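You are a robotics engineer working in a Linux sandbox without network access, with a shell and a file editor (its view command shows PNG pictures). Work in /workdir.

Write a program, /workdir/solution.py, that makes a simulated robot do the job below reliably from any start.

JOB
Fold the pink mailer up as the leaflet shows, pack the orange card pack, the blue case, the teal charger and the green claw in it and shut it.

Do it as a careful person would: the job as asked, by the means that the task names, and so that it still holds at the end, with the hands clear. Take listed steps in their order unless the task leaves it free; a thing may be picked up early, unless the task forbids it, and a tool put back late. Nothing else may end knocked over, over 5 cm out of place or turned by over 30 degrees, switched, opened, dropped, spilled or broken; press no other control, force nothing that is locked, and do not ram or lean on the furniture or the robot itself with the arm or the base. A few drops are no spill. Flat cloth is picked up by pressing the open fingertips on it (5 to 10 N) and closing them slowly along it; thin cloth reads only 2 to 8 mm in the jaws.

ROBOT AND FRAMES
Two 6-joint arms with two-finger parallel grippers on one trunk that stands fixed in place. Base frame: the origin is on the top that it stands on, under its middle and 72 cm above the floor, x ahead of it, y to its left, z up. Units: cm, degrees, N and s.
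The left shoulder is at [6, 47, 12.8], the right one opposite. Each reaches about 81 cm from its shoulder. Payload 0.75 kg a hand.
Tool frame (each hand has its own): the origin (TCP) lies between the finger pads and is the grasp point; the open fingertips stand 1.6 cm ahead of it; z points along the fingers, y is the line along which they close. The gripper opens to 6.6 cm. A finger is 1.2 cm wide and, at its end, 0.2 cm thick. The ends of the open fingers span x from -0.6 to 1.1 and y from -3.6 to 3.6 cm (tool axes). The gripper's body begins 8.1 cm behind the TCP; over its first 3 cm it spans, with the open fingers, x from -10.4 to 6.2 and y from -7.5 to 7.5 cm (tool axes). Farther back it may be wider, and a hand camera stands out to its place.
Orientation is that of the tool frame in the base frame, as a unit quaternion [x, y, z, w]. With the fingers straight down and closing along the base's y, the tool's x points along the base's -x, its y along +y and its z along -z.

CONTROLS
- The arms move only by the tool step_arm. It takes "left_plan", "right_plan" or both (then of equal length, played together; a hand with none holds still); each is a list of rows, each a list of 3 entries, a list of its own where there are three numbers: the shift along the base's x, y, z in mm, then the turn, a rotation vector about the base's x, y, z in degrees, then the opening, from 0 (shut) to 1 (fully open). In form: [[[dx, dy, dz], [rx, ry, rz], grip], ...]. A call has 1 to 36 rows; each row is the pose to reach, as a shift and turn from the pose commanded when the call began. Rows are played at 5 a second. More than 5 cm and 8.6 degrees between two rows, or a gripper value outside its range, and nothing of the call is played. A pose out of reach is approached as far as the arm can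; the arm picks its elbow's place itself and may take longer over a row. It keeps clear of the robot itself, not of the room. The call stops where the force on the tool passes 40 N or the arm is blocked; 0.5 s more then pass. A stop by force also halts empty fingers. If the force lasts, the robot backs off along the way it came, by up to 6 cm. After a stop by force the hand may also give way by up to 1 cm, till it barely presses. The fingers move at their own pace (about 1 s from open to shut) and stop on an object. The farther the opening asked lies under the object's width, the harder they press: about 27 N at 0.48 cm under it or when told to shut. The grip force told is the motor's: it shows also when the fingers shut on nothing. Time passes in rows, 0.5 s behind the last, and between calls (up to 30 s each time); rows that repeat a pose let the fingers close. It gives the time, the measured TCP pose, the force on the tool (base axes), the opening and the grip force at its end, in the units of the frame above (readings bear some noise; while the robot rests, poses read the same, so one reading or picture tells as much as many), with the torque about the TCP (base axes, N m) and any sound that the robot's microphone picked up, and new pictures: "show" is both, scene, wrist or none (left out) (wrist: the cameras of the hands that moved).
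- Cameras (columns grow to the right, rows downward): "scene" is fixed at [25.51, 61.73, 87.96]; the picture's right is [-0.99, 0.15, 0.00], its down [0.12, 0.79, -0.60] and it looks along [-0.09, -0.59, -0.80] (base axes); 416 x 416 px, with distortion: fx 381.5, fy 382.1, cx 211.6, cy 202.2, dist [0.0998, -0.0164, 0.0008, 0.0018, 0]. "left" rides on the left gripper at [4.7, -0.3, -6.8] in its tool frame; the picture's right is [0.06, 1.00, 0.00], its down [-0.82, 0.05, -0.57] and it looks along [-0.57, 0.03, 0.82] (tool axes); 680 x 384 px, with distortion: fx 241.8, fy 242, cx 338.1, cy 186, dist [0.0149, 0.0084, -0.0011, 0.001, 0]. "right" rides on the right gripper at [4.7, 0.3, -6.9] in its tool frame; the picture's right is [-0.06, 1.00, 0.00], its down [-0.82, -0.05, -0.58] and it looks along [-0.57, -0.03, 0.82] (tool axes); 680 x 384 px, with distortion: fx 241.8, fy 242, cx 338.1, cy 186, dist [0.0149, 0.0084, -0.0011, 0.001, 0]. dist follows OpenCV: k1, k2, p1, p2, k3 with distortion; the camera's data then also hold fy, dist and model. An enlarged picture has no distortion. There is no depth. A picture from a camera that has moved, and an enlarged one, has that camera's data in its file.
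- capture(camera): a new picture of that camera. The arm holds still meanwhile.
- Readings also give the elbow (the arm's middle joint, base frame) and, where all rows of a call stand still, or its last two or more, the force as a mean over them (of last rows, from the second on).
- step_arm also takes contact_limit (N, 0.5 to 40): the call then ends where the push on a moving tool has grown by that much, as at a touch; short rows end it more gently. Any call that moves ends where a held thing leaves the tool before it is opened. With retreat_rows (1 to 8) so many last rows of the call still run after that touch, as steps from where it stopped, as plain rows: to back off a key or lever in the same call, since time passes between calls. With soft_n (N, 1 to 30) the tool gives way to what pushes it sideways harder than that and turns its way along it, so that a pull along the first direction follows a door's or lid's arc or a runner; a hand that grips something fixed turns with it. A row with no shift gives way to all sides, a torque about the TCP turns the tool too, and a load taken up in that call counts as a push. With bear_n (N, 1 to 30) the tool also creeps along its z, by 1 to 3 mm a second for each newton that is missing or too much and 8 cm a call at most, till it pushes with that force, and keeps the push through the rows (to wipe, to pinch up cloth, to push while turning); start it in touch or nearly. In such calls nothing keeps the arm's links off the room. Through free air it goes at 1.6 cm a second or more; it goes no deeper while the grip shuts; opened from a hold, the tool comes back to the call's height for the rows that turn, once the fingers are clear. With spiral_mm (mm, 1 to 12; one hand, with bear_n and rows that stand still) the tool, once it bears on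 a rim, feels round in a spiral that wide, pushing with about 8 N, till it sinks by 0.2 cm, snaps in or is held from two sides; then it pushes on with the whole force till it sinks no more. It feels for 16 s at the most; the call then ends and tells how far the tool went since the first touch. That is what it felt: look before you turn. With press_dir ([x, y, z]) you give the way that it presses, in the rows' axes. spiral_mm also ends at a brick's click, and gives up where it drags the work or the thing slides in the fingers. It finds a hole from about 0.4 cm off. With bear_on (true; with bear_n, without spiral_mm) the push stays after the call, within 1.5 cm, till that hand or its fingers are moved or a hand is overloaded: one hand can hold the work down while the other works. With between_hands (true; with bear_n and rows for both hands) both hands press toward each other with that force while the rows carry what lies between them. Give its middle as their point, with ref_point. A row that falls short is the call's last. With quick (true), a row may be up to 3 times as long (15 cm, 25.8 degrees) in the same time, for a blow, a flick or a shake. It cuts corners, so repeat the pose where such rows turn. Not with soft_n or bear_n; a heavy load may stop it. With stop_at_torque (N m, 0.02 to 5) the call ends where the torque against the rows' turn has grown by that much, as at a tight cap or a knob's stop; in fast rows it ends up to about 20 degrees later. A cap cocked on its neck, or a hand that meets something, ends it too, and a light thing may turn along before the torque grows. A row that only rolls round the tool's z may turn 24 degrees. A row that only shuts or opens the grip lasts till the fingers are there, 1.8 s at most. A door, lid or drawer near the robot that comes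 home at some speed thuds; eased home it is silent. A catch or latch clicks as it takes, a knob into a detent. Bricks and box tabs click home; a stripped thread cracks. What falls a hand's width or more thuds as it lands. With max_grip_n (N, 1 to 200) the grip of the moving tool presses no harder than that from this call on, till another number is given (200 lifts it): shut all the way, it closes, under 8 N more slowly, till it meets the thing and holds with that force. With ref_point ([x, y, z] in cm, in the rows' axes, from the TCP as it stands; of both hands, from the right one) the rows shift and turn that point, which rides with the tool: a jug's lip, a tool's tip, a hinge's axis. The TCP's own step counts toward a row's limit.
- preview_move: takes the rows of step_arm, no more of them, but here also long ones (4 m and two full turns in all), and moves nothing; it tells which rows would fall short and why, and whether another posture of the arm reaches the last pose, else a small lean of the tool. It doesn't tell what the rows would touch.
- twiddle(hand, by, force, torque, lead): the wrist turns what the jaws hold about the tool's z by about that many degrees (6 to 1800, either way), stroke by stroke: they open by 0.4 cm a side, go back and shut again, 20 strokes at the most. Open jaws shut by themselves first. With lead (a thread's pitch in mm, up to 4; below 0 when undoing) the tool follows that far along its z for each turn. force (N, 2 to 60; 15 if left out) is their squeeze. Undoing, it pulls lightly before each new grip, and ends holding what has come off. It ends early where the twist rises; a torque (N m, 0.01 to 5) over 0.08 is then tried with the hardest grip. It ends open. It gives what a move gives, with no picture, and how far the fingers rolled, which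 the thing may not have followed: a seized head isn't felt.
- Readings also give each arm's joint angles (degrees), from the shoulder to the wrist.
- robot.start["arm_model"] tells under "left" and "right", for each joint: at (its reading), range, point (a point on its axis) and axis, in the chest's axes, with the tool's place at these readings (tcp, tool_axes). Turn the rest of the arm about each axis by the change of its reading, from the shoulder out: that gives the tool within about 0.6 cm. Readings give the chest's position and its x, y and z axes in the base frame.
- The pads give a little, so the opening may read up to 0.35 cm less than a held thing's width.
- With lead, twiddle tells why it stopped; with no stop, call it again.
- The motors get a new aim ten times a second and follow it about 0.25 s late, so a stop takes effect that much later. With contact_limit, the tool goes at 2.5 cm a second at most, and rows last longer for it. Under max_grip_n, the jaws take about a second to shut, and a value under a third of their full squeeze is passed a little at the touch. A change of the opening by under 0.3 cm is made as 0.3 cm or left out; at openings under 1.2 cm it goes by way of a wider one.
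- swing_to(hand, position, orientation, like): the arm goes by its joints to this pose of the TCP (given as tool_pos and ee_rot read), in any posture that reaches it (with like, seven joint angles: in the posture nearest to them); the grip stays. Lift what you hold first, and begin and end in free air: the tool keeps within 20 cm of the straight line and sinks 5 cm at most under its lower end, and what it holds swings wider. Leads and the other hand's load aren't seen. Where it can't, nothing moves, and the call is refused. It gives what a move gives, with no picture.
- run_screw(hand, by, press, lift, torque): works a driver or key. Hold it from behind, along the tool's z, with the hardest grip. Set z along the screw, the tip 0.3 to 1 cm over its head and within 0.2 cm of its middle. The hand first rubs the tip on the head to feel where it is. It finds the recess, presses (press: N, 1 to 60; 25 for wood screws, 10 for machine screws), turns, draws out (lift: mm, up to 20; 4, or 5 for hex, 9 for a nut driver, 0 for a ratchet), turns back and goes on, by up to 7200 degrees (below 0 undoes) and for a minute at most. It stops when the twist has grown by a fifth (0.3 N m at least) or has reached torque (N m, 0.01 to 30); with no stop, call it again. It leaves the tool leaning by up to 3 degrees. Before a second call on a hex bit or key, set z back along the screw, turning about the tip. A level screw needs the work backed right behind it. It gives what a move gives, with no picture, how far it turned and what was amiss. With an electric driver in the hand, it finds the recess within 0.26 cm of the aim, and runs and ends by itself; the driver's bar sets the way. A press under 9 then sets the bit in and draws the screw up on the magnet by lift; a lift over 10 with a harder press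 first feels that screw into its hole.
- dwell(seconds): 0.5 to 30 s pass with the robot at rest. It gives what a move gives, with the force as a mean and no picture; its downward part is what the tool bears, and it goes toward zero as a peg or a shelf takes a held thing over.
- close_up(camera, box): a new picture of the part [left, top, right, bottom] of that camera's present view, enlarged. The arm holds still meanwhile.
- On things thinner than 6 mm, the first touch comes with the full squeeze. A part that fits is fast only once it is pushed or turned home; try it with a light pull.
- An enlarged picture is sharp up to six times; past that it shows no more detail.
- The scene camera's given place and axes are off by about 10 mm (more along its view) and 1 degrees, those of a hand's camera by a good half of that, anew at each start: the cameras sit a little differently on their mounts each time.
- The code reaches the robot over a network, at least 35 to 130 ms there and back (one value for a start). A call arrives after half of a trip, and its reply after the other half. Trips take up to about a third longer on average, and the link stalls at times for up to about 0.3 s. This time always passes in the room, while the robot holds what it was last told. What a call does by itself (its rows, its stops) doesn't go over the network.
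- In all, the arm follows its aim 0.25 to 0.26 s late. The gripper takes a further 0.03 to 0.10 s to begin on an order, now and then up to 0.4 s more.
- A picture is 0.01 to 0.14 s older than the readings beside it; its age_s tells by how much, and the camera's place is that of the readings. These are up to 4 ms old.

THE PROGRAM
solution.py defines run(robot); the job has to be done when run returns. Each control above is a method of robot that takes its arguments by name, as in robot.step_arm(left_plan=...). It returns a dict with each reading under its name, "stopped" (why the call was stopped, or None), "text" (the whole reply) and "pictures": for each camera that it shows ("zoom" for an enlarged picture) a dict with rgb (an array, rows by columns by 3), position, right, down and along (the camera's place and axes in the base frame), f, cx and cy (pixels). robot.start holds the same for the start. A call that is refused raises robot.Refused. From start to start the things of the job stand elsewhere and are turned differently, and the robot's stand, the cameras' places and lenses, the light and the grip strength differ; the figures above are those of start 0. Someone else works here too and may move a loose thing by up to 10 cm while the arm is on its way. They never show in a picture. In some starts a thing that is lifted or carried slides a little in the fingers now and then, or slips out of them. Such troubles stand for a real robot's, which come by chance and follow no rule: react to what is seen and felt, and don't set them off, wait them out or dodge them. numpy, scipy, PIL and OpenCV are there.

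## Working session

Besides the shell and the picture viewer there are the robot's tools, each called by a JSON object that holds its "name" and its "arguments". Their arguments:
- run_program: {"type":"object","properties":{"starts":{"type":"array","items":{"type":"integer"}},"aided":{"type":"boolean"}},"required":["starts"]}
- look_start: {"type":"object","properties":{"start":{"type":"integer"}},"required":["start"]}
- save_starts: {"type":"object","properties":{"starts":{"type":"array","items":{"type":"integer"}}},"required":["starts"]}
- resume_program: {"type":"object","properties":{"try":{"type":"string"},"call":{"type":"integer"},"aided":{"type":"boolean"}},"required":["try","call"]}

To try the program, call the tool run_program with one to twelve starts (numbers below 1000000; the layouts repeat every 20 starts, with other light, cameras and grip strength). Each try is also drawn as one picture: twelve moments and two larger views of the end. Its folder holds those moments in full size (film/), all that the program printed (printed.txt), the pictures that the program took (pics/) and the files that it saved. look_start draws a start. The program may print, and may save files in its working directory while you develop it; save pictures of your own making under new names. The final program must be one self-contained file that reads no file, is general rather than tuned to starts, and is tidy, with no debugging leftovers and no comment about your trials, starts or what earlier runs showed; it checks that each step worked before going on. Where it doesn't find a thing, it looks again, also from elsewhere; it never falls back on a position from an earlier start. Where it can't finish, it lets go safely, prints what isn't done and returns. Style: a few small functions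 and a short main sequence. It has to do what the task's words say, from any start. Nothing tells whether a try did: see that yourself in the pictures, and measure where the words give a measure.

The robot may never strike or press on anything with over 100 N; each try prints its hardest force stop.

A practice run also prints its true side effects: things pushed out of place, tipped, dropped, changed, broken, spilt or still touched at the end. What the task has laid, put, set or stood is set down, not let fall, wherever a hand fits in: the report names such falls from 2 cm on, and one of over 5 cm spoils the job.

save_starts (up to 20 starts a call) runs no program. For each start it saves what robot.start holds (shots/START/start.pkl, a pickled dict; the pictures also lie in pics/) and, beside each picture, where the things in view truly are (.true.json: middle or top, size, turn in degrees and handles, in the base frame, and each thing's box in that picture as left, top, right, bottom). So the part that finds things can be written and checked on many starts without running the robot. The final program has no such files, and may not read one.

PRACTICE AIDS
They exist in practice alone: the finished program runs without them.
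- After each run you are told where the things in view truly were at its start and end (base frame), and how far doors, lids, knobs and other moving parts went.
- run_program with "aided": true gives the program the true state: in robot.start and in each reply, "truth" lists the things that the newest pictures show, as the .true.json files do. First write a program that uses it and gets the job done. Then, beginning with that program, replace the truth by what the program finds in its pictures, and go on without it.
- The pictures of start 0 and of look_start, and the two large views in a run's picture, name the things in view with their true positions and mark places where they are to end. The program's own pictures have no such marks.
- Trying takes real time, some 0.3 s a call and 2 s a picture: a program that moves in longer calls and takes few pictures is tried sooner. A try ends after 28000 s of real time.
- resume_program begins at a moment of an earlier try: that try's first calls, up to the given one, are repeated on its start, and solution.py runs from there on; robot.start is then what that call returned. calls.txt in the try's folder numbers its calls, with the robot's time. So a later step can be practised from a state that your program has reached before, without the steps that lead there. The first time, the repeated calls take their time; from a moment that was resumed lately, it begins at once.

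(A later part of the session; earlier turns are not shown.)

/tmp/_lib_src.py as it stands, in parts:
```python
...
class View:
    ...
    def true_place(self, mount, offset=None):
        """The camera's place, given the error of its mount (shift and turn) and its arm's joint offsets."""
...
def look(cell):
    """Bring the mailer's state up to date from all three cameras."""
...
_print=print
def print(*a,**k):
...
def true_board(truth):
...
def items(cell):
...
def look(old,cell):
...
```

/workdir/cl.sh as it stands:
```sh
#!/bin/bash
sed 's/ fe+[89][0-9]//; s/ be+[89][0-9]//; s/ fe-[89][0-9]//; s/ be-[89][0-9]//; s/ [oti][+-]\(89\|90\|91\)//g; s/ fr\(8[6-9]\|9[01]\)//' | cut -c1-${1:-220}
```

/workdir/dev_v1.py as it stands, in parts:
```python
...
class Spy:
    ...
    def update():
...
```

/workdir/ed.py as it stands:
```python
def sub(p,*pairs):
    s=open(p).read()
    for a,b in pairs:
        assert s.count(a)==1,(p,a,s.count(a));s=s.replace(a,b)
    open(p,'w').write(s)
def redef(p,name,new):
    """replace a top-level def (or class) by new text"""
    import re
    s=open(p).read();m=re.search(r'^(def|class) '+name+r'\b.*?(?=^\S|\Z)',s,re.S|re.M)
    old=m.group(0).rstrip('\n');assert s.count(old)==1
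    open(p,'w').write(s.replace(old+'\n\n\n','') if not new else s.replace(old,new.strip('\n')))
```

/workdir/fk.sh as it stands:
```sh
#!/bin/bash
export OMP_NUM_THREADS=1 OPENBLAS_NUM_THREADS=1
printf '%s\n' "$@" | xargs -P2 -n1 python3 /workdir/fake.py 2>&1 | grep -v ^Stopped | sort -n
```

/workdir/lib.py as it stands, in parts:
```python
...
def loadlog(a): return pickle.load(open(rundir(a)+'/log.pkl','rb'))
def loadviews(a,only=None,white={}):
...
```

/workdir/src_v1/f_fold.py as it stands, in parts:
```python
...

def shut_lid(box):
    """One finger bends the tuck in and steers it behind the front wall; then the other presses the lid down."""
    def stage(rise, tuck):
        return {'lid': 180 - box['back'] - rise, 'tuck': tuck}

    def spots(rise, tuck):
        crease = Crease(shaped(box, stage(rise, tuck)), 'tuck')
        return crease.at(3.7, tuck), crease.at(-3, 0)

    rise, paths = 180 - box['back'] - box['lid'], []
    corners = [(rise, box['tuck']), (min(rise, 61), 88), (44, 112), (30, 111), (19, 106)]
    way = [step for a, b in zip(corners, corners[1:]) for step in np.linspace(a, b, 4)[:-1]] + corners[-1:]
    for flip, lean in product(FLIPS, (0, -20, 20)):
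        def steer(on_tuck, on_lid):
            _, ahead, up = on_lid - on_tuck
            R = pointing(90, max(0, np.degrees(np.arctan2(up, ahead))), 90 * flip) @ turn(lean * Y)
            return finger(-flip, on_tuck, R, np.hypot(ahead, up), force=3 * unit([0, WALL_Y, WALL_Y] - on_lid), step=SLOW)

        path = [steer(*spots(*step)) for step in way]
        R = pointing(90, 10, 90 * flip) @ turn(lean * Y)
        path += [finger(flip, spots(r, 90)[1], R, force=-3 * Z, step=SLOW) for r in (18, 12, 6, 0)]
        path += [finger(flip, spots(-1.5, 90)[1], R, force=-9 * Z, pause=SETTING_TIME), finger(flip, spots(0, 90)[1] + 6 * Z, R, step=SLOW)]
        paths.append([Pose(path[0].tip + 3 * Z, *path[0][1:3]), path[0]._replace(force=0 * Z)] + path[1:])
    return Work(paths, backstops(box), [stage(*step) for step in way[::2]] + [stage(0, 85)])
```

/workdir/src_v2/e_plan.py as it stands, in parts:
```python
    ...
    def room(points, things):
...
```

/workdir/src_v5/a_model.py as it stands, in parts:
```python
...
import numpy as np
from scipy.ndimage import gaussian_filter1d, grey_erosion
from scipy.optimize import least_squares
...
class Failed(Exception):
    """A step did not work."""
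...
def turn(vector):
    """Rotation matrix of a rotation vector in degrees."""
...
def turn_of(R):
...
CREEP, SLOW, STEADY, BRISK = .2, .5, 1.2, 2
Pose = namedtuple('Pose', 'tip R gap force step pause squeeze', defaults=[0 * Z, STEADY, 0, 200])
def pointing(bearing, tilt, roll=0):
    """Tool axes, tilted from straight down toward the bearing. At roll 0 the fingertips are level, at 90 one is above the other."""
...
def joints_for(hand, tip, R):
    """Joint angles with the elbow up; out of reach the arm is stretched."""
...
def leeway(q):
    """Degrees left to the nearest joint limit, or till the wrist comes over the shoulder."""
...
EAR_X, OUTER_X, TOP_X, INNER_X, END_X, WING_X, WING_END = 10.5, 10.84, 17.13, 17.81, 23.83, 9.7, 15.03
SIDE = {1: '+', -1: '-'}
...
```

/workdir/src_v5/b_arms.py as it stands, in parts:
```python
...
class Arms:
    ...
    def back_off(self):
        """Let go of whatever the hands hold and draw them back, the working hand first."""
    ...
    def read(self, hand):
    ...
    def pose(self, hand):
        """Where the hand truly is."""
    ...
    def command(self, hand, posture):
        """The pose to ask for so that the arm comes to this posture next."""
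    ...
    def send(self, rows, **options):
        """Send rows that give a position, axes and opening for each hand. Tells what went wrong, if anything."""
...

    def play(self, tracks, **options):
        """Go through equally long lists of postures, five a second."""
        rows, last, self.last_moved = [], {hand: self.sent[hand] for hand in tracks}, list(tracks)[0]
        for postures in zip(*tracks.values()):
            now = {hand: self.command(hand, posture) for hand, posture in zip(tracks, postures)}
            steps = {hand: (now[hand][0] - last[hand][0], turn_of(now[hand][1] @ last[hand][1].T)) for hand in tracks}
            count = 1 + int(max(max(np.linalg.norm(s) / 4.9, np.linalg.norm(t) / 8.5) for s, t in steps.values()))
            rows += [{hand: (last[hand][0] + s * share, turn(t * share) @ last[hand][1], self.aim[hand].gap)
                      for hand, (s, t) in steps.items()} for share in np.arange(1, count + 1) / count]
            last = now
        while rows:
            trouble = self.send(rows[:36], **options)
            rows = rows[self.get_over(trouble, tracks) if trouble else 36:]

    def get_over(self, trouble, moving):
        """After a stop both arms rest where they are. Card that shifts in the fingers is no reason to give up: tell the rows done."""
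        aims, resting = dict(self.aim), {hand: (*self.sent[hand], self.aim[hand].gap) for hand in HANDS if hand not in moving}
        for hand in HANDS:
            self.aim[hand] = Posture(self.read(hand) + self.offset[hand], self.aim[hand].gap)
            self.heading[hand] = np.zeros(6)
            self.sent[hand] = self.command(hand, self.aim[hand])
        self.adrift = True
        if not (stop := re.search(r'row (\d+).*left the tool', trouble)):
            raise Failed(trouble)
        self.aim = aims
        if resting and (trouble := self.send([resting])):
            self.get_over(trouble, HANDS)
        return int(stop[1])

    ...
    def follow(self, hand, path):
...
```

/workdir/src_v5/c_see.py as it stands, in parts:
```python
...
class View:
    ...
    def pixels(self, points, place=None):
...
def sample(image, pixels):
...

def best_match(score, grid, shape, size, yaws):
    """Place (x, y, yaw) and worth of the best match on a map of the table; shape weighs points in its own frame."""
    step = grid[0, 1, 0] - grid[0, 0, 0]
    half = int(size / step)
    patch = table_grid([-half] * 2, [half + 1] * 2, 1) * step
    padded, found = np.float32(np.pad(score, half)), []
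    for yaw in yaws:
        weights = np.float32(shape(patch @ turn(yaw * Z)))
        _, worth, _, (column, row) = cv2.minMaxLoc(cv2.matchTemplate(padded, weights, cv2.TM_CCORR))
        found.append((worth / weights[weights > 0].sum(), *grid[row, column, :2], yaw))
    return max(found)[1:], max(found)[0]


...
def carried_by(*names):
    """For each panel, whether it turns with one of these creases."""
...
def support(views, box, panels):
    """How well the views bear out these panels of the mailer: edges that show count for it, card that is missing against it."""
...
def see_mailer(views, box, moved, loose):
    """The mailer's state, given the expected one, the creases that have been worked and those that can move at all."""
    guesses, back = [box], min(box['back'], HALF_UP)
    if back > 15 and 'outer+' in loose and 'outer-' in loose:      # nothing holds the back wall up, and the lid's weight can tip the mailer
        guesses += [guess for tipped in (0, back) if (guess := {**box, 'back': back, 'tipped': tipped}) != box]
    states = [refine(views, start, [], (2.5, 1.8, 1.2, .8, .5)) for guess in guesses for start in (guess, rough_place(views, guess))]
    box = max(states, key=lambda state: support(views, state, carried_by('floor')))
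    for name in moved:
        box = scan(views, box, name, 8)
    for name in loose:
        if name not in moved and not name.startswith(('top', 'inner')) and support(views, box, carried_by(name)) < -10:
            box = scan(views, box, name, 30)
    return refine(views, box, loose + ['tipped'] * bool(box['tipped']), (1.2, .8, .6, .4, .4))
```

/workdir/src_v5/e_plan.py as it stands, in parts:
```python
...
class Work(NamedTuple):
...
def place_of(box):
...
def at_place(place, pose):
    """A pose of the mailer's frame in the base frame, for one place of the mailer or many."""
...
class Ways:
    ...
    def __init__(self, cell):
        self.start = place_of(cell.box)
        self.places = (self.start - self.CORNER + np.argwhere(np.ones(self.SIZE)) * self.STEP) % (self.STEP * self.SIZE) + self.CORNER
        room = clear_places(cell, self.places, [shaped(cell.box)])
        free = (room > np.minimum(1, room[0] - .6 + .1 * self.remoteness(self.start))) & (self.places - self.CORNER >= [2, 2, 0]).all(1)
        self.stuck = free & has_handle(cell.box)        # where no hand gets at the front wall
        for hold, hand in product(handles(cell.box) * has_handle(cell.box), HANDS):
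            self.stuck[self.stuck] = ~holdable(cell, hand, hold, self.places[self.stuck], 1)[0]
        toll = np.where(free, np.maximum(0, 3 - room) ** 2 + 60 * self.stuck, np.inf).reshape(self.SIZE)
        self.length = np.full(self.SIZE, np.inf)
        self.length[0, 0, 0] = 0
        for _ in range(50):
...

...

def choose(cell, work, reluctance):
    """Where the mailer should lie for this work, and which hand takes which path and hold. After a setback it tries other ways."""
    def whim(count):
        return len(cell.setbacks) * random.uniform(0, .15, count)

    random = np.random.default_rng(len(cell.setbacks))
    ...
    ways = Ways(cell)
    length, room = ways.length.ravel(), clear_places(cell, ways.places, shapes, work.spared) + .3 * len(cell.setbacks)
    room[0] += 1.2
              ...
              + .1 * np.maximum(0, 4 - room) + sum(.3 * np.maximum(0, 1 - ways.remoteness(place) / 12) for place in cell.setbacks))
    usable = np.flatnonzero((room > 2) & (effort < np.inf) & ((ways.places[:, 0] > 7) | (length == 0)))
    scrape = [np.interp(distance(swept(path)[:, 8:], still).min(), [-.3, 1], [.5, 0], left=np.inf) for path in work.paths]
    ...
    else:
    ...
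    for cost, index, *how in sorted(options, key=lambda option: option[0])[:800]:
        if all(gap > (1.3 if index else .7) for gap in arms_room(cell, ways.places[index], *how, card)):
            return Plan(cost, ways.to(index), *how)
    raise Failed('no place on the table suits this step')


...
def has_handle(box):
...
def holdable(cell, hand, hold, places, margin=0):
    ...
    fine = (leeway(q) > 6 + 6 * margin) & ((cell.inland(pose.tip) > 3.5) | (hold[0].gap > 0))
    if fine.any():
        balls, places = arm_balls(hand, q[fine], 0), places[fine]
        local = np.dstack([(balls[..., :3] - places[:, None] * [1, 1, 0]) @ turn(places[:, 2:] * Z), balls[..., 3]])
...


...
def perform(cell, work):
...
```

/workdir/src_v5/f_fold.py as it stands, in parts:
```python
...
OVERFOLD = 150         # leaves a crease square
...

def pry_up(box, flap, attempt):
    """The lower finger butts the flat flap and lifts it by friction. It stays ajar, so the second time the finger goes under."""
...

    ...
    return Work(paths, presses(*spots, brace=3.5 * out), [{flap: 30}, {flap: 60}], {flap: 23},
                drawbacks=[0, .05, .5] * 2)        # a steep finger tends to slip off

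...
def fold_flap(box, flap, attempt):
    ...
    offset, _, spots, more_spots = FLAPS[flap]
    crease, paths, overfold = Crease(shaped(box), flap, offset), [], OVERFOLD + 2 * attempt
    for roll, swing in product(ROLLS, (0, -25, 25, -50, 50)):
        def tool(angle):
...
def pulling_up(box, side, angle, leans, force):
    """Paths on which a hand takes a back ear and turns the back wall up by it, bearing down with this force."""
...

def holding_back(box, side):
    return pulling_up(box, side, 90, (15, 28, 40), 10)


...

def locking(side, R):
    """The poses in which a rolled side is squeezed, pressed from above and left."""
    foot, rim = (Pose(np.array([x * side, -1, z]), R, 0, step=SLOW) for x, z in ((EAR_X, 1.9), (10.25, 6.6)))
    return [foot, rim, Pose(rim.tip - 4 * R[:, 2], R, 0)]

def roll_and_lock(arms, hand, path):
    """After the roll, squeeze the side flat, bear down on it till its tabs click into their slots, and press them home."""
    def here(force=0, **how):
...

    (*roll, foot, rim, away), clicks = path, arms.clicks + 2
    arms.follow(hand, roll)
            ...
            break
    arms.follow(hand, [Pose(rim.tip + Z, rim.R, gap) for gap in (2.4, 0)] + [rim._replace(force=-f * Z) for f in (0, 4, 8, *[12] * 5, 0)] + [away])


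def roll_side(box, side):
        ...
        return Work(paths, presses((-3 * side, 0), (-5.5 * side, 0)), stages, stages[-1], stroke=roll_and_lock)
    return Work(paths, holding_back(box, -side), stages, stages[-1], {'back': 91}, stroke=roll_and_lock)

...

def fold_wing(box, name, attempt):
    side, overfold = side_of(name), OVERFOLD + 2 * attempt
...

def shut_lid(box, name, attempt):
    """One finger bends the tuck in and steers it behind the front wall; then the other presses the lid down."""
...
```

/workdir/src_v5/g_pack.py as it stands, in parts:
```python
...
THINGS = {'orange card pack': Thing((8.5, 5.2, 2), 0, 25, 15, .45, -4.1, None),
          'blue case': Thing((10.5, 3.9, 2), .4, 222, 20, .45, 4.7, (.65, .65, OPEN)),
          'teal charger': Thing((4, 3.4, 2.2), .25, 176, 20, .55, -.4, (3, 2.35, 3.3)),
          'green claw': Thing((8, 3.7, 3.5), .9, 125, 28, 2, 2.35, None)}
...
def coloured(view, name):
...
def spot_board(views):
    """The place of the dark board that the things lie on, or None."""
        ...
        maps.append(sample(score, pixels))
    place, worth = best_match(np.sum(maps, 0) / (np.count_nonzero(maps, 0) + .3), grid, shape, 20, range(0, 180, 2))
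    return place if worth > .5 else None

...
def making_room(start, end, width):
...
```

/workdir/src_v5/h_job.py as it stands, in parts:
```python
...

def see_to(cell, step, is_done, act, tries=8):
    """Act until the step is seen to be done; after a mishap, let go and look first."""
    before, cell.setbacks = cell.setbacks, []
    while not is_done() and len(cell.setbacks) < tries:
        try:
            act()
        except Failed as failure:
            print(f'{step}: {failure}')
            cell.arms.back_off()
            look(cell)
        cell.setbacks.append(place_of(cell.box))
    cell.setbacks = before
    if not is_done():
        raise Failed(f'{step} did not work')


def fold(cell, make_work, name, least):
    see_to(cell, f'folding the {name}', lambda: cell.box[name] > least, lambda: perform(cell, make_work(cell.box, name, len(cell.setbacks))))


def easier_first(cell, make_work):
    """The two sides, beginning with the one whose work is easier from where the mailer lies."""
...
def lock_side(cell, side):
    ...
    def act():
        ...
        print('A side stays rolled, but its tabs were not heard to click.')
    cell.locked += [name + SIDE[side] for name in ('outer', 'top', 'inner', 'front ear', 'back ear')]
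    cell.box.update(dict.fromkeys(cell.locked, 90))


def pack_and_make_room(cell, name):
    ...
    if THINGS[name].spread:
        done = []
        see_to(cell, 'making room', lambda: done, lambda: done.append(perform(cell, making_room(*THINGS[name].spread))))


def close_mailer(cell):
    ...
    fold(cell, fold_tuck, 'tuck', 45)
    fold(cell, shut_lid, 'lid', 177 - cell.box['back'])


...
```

```bash
cd /workdir && python3 - <<'E'
from ed import *
s=open('src/b_arms.py').read()
a=s.index('    def play(self');b=s.index('    def get_over')
s=s[:a]+'''    def spaced(self, rows):
        """The rows, with more between those that lie too far apart."""
        for last, now in zip([self.sent, *rows], rows):
            steps = {hand: (now[hand][0] - last[hand][0], turn_of(now[hand][1] @ last[hand][1].T)) for hand in now}
            count = 1 + int(max(max(np.linalg.norm(s) / 4.9, np.linalg.norm(t) / 8.5) for s, t in steps.values()))
            for share in np.arange(1, count + 1) / count:
                yield {hand: (last[hand][0] + s * share, turn(t * share) @ last[hand][1], now[hand][2]) for hand, (s, t) in steps.items()}

    def play(self, tracks, **options):
        """Go through equally long lists of postures, five a second."""
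        self.last_moved = list(tracks)[0]
        rows = [{hand: (*self.command(hand, posture), posture.gap) for hand, posture in zip(tracks, postures)} for postures in zip(*tracks.values())]
        while rows := list(self.spaced(rows)):
            trouble = self.send(rows[:36], **options)
            rows = rows[self.get_over(trouble, tracks) if trouble else 36:]

'''+s[b:]
open('src/b_arms.py','w').write(s)
sub('src/c_see.py',("def best_match(score, grid, shape, size, yaws):","def best_match(score, grid, shape, size, yaws, allowed=None):"),
 ("cv2.TM_CCORR))","cv2.TM_CCORR), allowed)"),
 ("""        if name not in moved and not name.startswith(('top', 'inner')) and support(views, box, carried_by(name)) < -10:
""","""        flat_side = name.startswith('outer') and box[name] < 10
        if not (name in moved or flat_side or name.startswith(('top', 'inner'))) and support(views, box, carried_by(name)) < -10:
"""))
sub('src/g_pack.py',('''    place, worth = best_match(np.sum(maps, 0) / (np.count_nonzero(maps, 0) + .3), grid, shape, 20, range(0, 180, 2))
''','''    patches = [cv2.blur(sum(sample(coloured(view, name), view.pixels(grid)) for view in views), (3, 3)) > .6 for name in THINGS]
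    among_things = np.uint8(sum(distance_transform_edt(~patch) < 34 for patch in patches if patch.any()) + 0 * maps[0] > 2)
    place, worth = best_match(np.sum(maps, 0) / (np.count_nonzero(maps, 0) + .3), grid, shape, 20, range(0, 180, 2), among_things)
'''))
sub('src/a_model.py',("from scipy.ndimage import gaussian","from scipy.ndimage import distance_transform_edt, gaussian"))
sub('src/e_plan.py',("def choose(cell, work, reluctance):\n    \"\"\"Where the mailer should lie for this work, and which hand takes which path and hold. After a setback it tries other ways.\"\"\"",
 "def choose(cell, work, reluctance, slack=0):\n    \"\"\"Where the mailer should lie for this work, and which hand takes which path and hold.\n    After a setback it tries other ways, and on a crowded table it makes do with less room.\"\"\""),
 ("work.spared) + .3 * len(cell.setbacks)","work.spared)"),
 ("(room > 2) & (effort","(room > 2 - slack) & (effort"),
 ("gap > (1.3 if index else .7) for","gap > (1.3 if index else .7) - slack / 4 for"),
 ("    raise Failed('no place on the table suits this step')","    if slack > 2:\n        raise Failed('no place on the table suits this step')\n    return choose(cell, work, reluctance, slack + .7)"),
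 ("        self.stuck = free & has_handle(cell.box) ","        free &= cell.box['lid'] < 45\n        self.stuck = free & has_handle(cell.box) "),
 ("    if fine.any():\n        balls, places","    fine[fine] = leeway(joints_for(hand, *at_place(places[fine], hold[0])[:2])) > 4 * margin - 2\n    if fine.any():\n        balls, places"))
sub('src/f_fold.py',
 ("def pry_up(box","""def feel_for_table(arms, hand, path):
    \"\"\"Go down to the path's second pose in small steps till the finger meets the table, and follow the path at that height.\"\"\"
    arms.follow(hand, path[:1])
    for height in np.arange(.3, -.4, -.15):
        before = arms.pose(hand).tip[2]
        arms.follow(hand, [Pose(path[1].tip + height * Z, *path[1][1:3], step=CREEP)])
        if (sunk := before - arms.pose(hand).tip[2]) < .06:
            break
    arms.follow(hand, [pose._replace(tip=pose.tip + np.clip(height + .05 - sunk, -.15, .25) * Z) for pose in path[1:]])


def pry_up(box"""),
 ("drawbacks=[0, .05, .5] * 2)        # a steep","drawbacks=[0, .05, .5] * 2, stroke=feel_for_table)        # a steep"),
 ("[], OVERFOLD + 2 * attempt\n    for roll, swing","[], OVERFOLD - 2 * (flap == 'front') + 2 * attempt\n    for roll, swing"),
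 ("""def holding_back(box, side):
    return pulling_up(box, side, 90, (15, 28, 40), 10)""","""def holding_back(box, side):
    \"\"\"The wall is kept just short of upright, or a side that is rolled would land on it.\"\"\"
    return pulling_up(box, side, 87.5, (15, 28, 40), 10)"""),
 ("{'back': 91}","{'back': 89}"))
redef('src/f_fold.py','locking','''def locking(side, R):
    """The poses in which a rolled side is squeezed and left."""
    return [Pose(np.array([EAR_X * side, -1, z]), R, gap, step=SLOW) for z, gap in ((1.9, 0), (10, 2.4))]
''')
sub('src/f_fold.py',("squeeze the side flat, bear down on it till its tabs click into their slots, and press them home.","squeeze the side flat and bear down on it till its tabs click into their slots."),
 ("(*roll, foot, rim, away)","(*roll, foot, away)"),
 ("    arms.follow(hand, [Pose(rim.tip + Z, rim.R, gap) for gap in (2.4, 0)] + [rim._replace(force=-f * Z) for f in (0, 4, 8, *[12] * 5, 0)] + [away])\n","    arms.follow(hand, [away])\n"),
 ("def fold_wing(","""def press_rim(side):
    \"\"\"Press a side's tabs right home. The fingertips lie across the rim, so that they neither slip off it nor get into a crease.\"\"\"
    rim, paths = np.array([10.3 * side, -2, 6.6]), []
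    for bearing, tilt, roll in product(range(0, 360, 45), (8, 24), range(0, 360, 90)):
        if abs((R := pointing(bearing, tilt, roll))[0, 0]) > .6:
            paths.append([Pose(rim + up * Z, R, 0, -force * Z, SLOW) for up, force in [(5, 0), (0, 0), (0, 4), (0, 8), *[(0, 12)] * 4, (0, 0), (5, 0)]])
    return Work(paths)


def fold_wing("""))
redef('src/h_job.py','see_to','''def see_to(cell, step, is_done, act, tries=8):
    """Act until the step is seen to be done; after a mishap, let go and look first."""
    before, cell.setbacks = cell.setbacks, []
    while not (done := is_done()) and len(cell.setbacks) < tries:
        try:
            act()
        except Failed as failure:
            print(f'{step}: {failure}')
            cell.arms.back_off()
            look(cell)
        cell.setbacks.append(place_of(cell.box))
    cell.setbacks = before
    if not done:
        raise Failed(f'{step} did not work')


def go_through(cell, step, work):
    """For work that leaves nothing to see: it is done once it has run to its end without a mishap."""
    done = []
    see_to(cell, step, lambda: done, lambda: done.append(perform(cell, work)))
''')
sub('src/h_job.py',("""        done = []
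        see_to(cell, 'making room', lambda: done, lambda: done.append(perform(cell, making_room(*THINGS[name].spread))))
""","""        go_through(cell, 'making room', making_room(*THINGS[name].spread))
"""),
("    cell.locked += [name + SIDE[side] for name in ('outer', 'top', 'inner', 'front ear', 'back ear')]\n    cell.box.update(dict.fromkeys(cell.locked, 90))\n",
 "    cell.locked += ['front'] + [name + SIDE[side] for name in ('outer', 'top', 'inner', 'front ear', 'back ear')]\n    cell.box.update(dict.fromkeys(cell.locked, 90), front=88.5)\n    go_through(cell, 'pressing a side home', press_rim(side))\n"),
("    fold(cell, shut_lid, 'lid', 177 - cell.box['back'])\n","    see_to(cell, 'shutting the lid', lambda: cell.box['back'] + cell.box['lid'] > 179 - 2 * min(len(cell.setbacks), 3),\n           lambda: perform(cell, shut_lid(cell.box)))\n"))
sub('src/f_fold.py',("def shut_lid(box, name, attempt):","def shut_lid(box):"))
E
cat > t17.py <<'E'
"""board spotting on the survey pictures of runs"""
exec(open('/workdir/lib.py').read())
for d in sorted(glob.glob('runs/04[346]_start*')):
    r=d[6:8]+'.'+d.split('start')[1];L=loadlog(r);T={t['name']:t for e in L[:60] for t in e.get('truth',[])}
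    V=loadviews(r,only=range(66));V=[v for v in V if v.e['n']<=min([e['n'] for e in L if e.get('box') and e['offset']['left'].any()]+[66])]
    b=np.array(true_board(T));f=lambda p:None if p is None else ((np.array(p)-b+90)%180-90).round(1)
    _print(r,f(spot_board(V[:1])),f(spot_board(V)))
E
python3 t17.py
```

```text
43.40 [ 3.5  0.  -2. ] [ 3.  -0.5  2. ]
43.41 [-2.5 -1.5 -1. ] [ 1.  -0.5 -1. ]
43.42 [ 1. -2.  2.] [ 0.  -1.5 -4. ]
43.43 [1.  2.5 2. ] [ 0. -1.  2.]
43.44 [ 0.5 -0.5  1. ] [ 0.5 -0.5  1. ]
43.46 [ 2.5 -1.   1. ] [ 1. -3.  1.]
43.47 [-2.1  2.4  0. ] [-2.6  0.4  4. ]
43.49 [ 1.  -1.5  1. ] [-0.5  0.  -1. ]
43.51 [ 1.6 -1.9  1. ] [-0.9  0.1  1. ]
43.52 [ 0.  -0.6  0. ] [ 0.  -0.6  0. ]
43.53 [0.5 0.  1. ] [ 0.  -0.5 -1. ]
43.59 [-0.5 -0.9  0. ] [-1.5 38.1 44. ]
44.60 [ 1.  -2.5  0. ] [ -8.   11.5 -88. ]
44.61 [ 0.5 -1.5 -1. ] [ 0.5 -1.5 -1. ]
44.62 [ 1. -2.  2.] [ 0. -1.  4.]
44.63 [ 2.5  1.5 -2. ] [ 1.  -1.5  0. ]
44.64 [-0.5 -0.5  1. ] [-0.5  0.  -1. ]
44.65 [ 0.8 -0.1  1. ] [ 0.3 -0.1  1. ]
44.68 [-1.  1.  2.] [-1.   0.5  2. ]
44.69 [ 0.5  0.5 -1. ] [ 1. -1. -5.]
44.71 [ 2.6 -0.4 -1. ] [-0.4  0.6  1. ]
44.74 [-2.  -1.5  1. ] [-2.  -1.5  1. ]
44.76 [ 0.5  0.5 -1. ] [ 0.  1. -1.]
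44.78 [-4.   3.4  1. ] [-0.5  0.9  3. ]
46.81 [-1.  1.  3.] [ 1. -2. -1.]
46.82 [-0.5 -1.   0. ] [-1. -1. -2.]
46.83 [ 0.5 -3.5 -2. ] [ 0.5 -3.5  0. ]
46.84 [-0.5 -0.5 -1. ] [-0.5  0.  -1. ]
46.85 [ 1.8  0.9 -1. ] [0.3 0.4 3. ]
46.86 [-2.   1.5  1. ] [ 0.5 -1.5  1. ]
46.87 None [-2.1  0.4  0. ]
46.89 [ 1.  1. -1.] [ 1.  1. -1.]
46.94 [ 1.  -1.5 -1. ] [ 0.  0. -1.]
46.96 [-1.5 -0.5  1. ] [ 3.  4. -1.]
46.98 [ 1.  -0.6 -1. ] [ 1.5 -0.6  1. ]
46.99 [-1.   0.1  0. ] [-1.   0.1  0. ]
```

```bash
cd /workdir && grep -h board runs/043_start59/notes.txt runs/044_start60/notes.txt; python3 - <<'E'
from ed import *
sub('t17.py',("    b=np.array","    for v in V: v.place=v.true_place(L[-1]['mounts'][v.camera],L[-1]['offset'].get(v.camera))\n    b=np.array"),("f(spot_board(V[:1])),f(spot_board(V)))","f(spot_board(V)),end=' ')"))
E
python3 t17.py
```

```text
63 board [ 21.5  13.5 -44. ] [ 21.   13.9 -44. ]
63 board [19.  31.5  2. ] [19.  32.5  0. ]
43.40 [ 0. -1.  2.] 43.41 [ 0.  -0.5 -1. ] 43.42 [ 0. -1.  2.] 43.43 [ 0.  -0.5  0. ] 43.44 [ 0.5 -0.5  1. ] 43.46 [ 0.  -0.5 -1. ] 43.47 [-0.6 -0.1  0. ] 43.49 [-0.5  0.  -1. ] 43.51 [-0.9 -0.4  1. ] 43.52 [ 1.  -1.1  0. ] 43.53 [0. 0. 1.] 43.59 [ 0.5 -0.4  0. ] 44.60 [ 0. -1.  2.] 44.61 [0. 0. 1.] 44.62 [ 0.5 -1.   2. ] 44.63 [ 0.  -0.5  2. ] 44.64 [-0.5 -1.  -1. ] 44.65 [ 0.3 -0.1  1. ] 44.68 [ 0.  -0.5  2. ] 44.69 [-1.5  0.   1. ] 44.71 [-0.4 -0.4 -1. ] 44.74 [ 0.  -1.5 -1. ] 44.76 [-0.5 -1.  -1. ] 44.78 [-0.5 -0.6 -1. ] 46.81 [0. 0. 1.] 46.82 [ 0. -1.  2.] 46.83 [-0.5 -0.5  2. ] 46.84 [-0.5 -1.  -1. ] 46.85 [ 0.3 -0.1  1. ] 46.86 [ 0.  -0.5  1. ] 46.87 [-2.1  0.4  0. ] 46.89 [-1.5  0.   1. ] 46.94 [ 0. -1. -1.] 46.96 [ 0. -1.  1.] 46.98 [-0.5 -0.6 -1. ] 46.99 [ 0.5 -0.9  0. ] 
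```

```bash
cd /workdir && export OMP_NUM_THREADS=1; (timeout 560 python3 simrun.py 6 'UNTIL="back ear"' 2>&1 | tail -20)
```

```text
4 survey 20 -19 7 e 0.0 0.0 -0
4 == folding the front t7
4   slide 20 -17 37
4   way 9 2.7 l r
12   look 20 -18 32 e 0.0 0.0 0
12   plan 0.27 r p [0] h [99]
26   look 20 -18 32 e 0.0 0.0 0 fr24(24)
26 == folding the front t66
26   slide 24 -20 32
26   way 9 2.4 r
34   look 23 -20 33 e 0.0 0.0 0
34   plan 0.34 r p [0] h [209]
52   look 23 -20 33 e 0.0 0.0 0 fr87(87)
sim 132 s in 31 s
```

```bash
cd /workdir && export OMP_NUM_THREADS=1; (./fk.sh 19 > fk1.txt &) ; (timeout 560 python3 simrun.py 5 'BOX=stage((23,-15,110),4);UNTIL="pack"' 2>&1 | tail -40);  python3 sh.py s lrt | grep -E "laso|pash" | ./cl.sh 170; cat fk1.txt
```

```text
4 survey 22 -15 110 e 0.0 0.0 0 ti31(31) fr89(89) ba32(32) fe+88(88) be+88(88) fe-88(88) be-88(88)
4 == locking a side t6
4 == folding the outer+ t6
8   look 23 -15 110 e 0.0 0.0 0
8   slide 23 -21 90
8   way 9 2.2 r
16   look 23 -21 90 e 0.0 0.0 0
16   plan 0.28 l p [4] h [1]
27   look 23 -21 90 e 0.0 0.0 0 o+21(21)
27   slide 25 -13 110
27   way 9 2.1 r
35   look 24 -14 110 e 0.0 0.0 0
35   plan 1.54 l p [5] h [4]
47   look 24 -14 111 e 0.0 0.0 0 ba84(84) o+90(90) t+90(90) i+90(90)
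47 == pressing a side home t153
47   plan 0.00 l p [17] h []
52   look 24 -14 111 e 0.0 0.0 0
52 == locking a side t175
52 == folding the outer- t175
52   plan 0.02 r p [0] h [15]
63   look 24 -14 111 e 0.0 0.0 0 o-22(22)
63   slide 24 -10 121
63   way 9 4.8 r
69   look 24 -10 121 e 0.0 0.0 0
69   plan 0.26 r p [0] h [121]
82   look 24 -10 121 e 0.0 0.0 0 o-90(90) t-90(90) i-90(90)
82 == pressing a side home t274
82   plan 0.00 r p [0] h []
86   look 24 -10 121 e 0.0 0.0 0
sim 290 s in 77 s
38 laso r  |l 53.7 -29.2 23.4 e 0.1 0.0 -0.0 F 0 0 0 g6.6|r -10.6 3.1 3.1 e -0.0 -0.2 -0.4 F 0 0 0 g0.2 ba91 o+21 M24.1 -13.5 111 sound back ear-/RfA:29 back ear-/RfB:29
40 laso l  |l 9.7 -0.5 4.6 e -1.3 0.2 2.5 F 0 0 0 g4.1|r -10.4 3.2 2.9 e -0.3 -0.1 -0.6 F 0 0 0 g0.2 ba89 t+100 i+22 M24.6 -13.9 110 sound back ear-/RfA:33 back ear-/RfB:
41 laso l  |l 10.4 -0.8 2.6 e -0.2 0.1 0.5 F 0 0 0 g1.2|r -10.5 3.2 2.9 e -0.1 -0.1 -0.6 F 0 0 0 g0.2 ba89 t+81 i+95 M24.3 -13.6 110 sound back ear-/RfA:31 back ear-/RfB:
42 laso l  |l 10.4 -0.8 3.3 e -0.1 -0.0 0.7 F 0 0 0 g0.8|r -10.7 3.2 2.9 e -0.2 -0.1 -0.6 F 0 0 0 g0.2 ba88 o-2 M24.4 -13.5 110 tilt2 sound back ear-/RfA:30 back ear-/RfB
43 laso l  |l 10.6 -1.3 1.5 e 0.1 -0.1 -0.4 F 0 0 0 g2.4|r -10.5 3.2 2.9 e -0.1 -0.1 -0.6 F 0 0 0 g0.2 ba88 M24.2 -13.6 111 sound back ear-/RfA:33 back ear-/RfB:32 LfA/ou
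44 laso l  |l 10.5 -1.3 10.4 e -0.0 -0.1 0.4 F 0 0 0 g2.4|r -10.5 3.2 2.8 e -0.1 -0.1 -0.6 F 0 0 0 g0.2 ba87 M24.2 -13.6 111 sound back ear-/RfA:29 back ear-/RfB:29
45 laso l  |l 10.5 -1.4 10.4 e -0.0 -0.1 0.4 F 0 0 0 g2.4|r -10.5 -0.5 7.9 e -0.0 0.0 -0.2 F 0 0 0 g4.0 ba84 M24.2 -13.6 111 sound back ear-/RfA:27 back ear-/RfB:27
50 pashr l  |l 10.3 -2.0 12.0 e -0.0 -0.0 0.4 F 0 0 0 g-0.1|r -34.0 4.6 23.4 e 0.0 0.0 -0.1 F 0 0 0 g6.6 ba84 M24.2 -13.6 111 sound LfB/top+:16 LfA/top+:8
73 laso l  |l 5.5 0.0 0.3 e 0.0 0.0 -0.0 F 0 0 0 g-0.1|r -36.0 12.4 23.4 e -0.0 0.1 -0.0 F 0 0 0 g6.6 ba84 o-22 M24.0 -9.8 121 sound inner+/LfB:1 floor/LfB:14 floor/LfA:5
75 laso r  |l 5.5 0.0 0.3 e 0.0 0.0 -0.0 F 0 0 0 g-0.1|r -9.5 -1.1 4.8 e 1.0 -0.1 2.7 F 0 0 0 g4.1 ba85 t-96 i-16 M24.0 -9.8 121 sound floor/LfA:7 floor/LfB:22 inner-/RfA
76 laso r  |l 5.5 0.0 0.3 e 0.0 0.0 -0.0 F 0 0 0 g-0.1|r -10.4 -1.1 2.4 e 0.1 -0.1 0.3 F 0 0 0 g1.2 ba85 t-81 i-95 M24.0 -9.8 121 sound floor/LfA:7 floor/LfB:22 inner-/Rf
77 laso r  |l 5.5 0.0 0.3 e 0.0 0.1 -0.0 F 0 0 0 g-0.1|r -10.5 -1.1 2.5 e -0.0 -0.1 0.1 F 0 0 0 g0.8 ba85 M24.0 -9.8 121 sound floor/LfA:6 floor/LfB:21 outer-/RfB:28 inne
78 laso r  |l 5.5 0.0 0.3 e 0.0 0.1 -0.0 F 0 0 0 g-0.1|r -10.5 -1.0 1.8 e -0.0 0.0 -0.1 F 0 0 0 g2.4 ba85 M24.0 -9.8 121 sound floor/LfA:3 floor/LfB:18 outer-/RfB:27 inne
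79 laso r  |l 5.5 0.0 0.3 e 0.0 0.1 -0.0 F 0 0 0 g-0.1|r -10.6 -1.1 10.1 e -0.1 -0.0 0.1 F 0 0 0 g2.4 ba85 M24.0 -9.8 121 sound floor/LfA:3 floor/LfB:18
80 laso r  |l 5.4 0.1 7.7 e -0.0 0.1 0.4 F 0 0 0 g-0.1|r -10.6 -1.1 10.2 e -0.1 -0.0 0.2 F 0 0 0 g2.4 ba85 M23.9 -9.8 121 sound floor/LfA:3 floor/LfB:18
85 pashr r  |l 44.3 -36.4 23.4 e 0.0 0.1 -0.0 F 0 0 0 g6.6|r -10.3 -2.0 11.7 e -0.0 -0.0 0.1 F 0 0 0 g-0.1 ba85 M23.9 -9.8 121 sound RfA/top-:9 RfB/top-:9
```

```bash
cd /workdir && cat fk1.txt | tail -30; wc -l src/*.py
```

```text
   267 src/a_model.py
   185 src/b_arms.py
   260 src/c_see.py
   200 src/d_cell.py
   332 src/e_plan.py
   338 src/f_fold.py
   274 src/g_pack.py
    97 src/h_job.py
  1953 total
```

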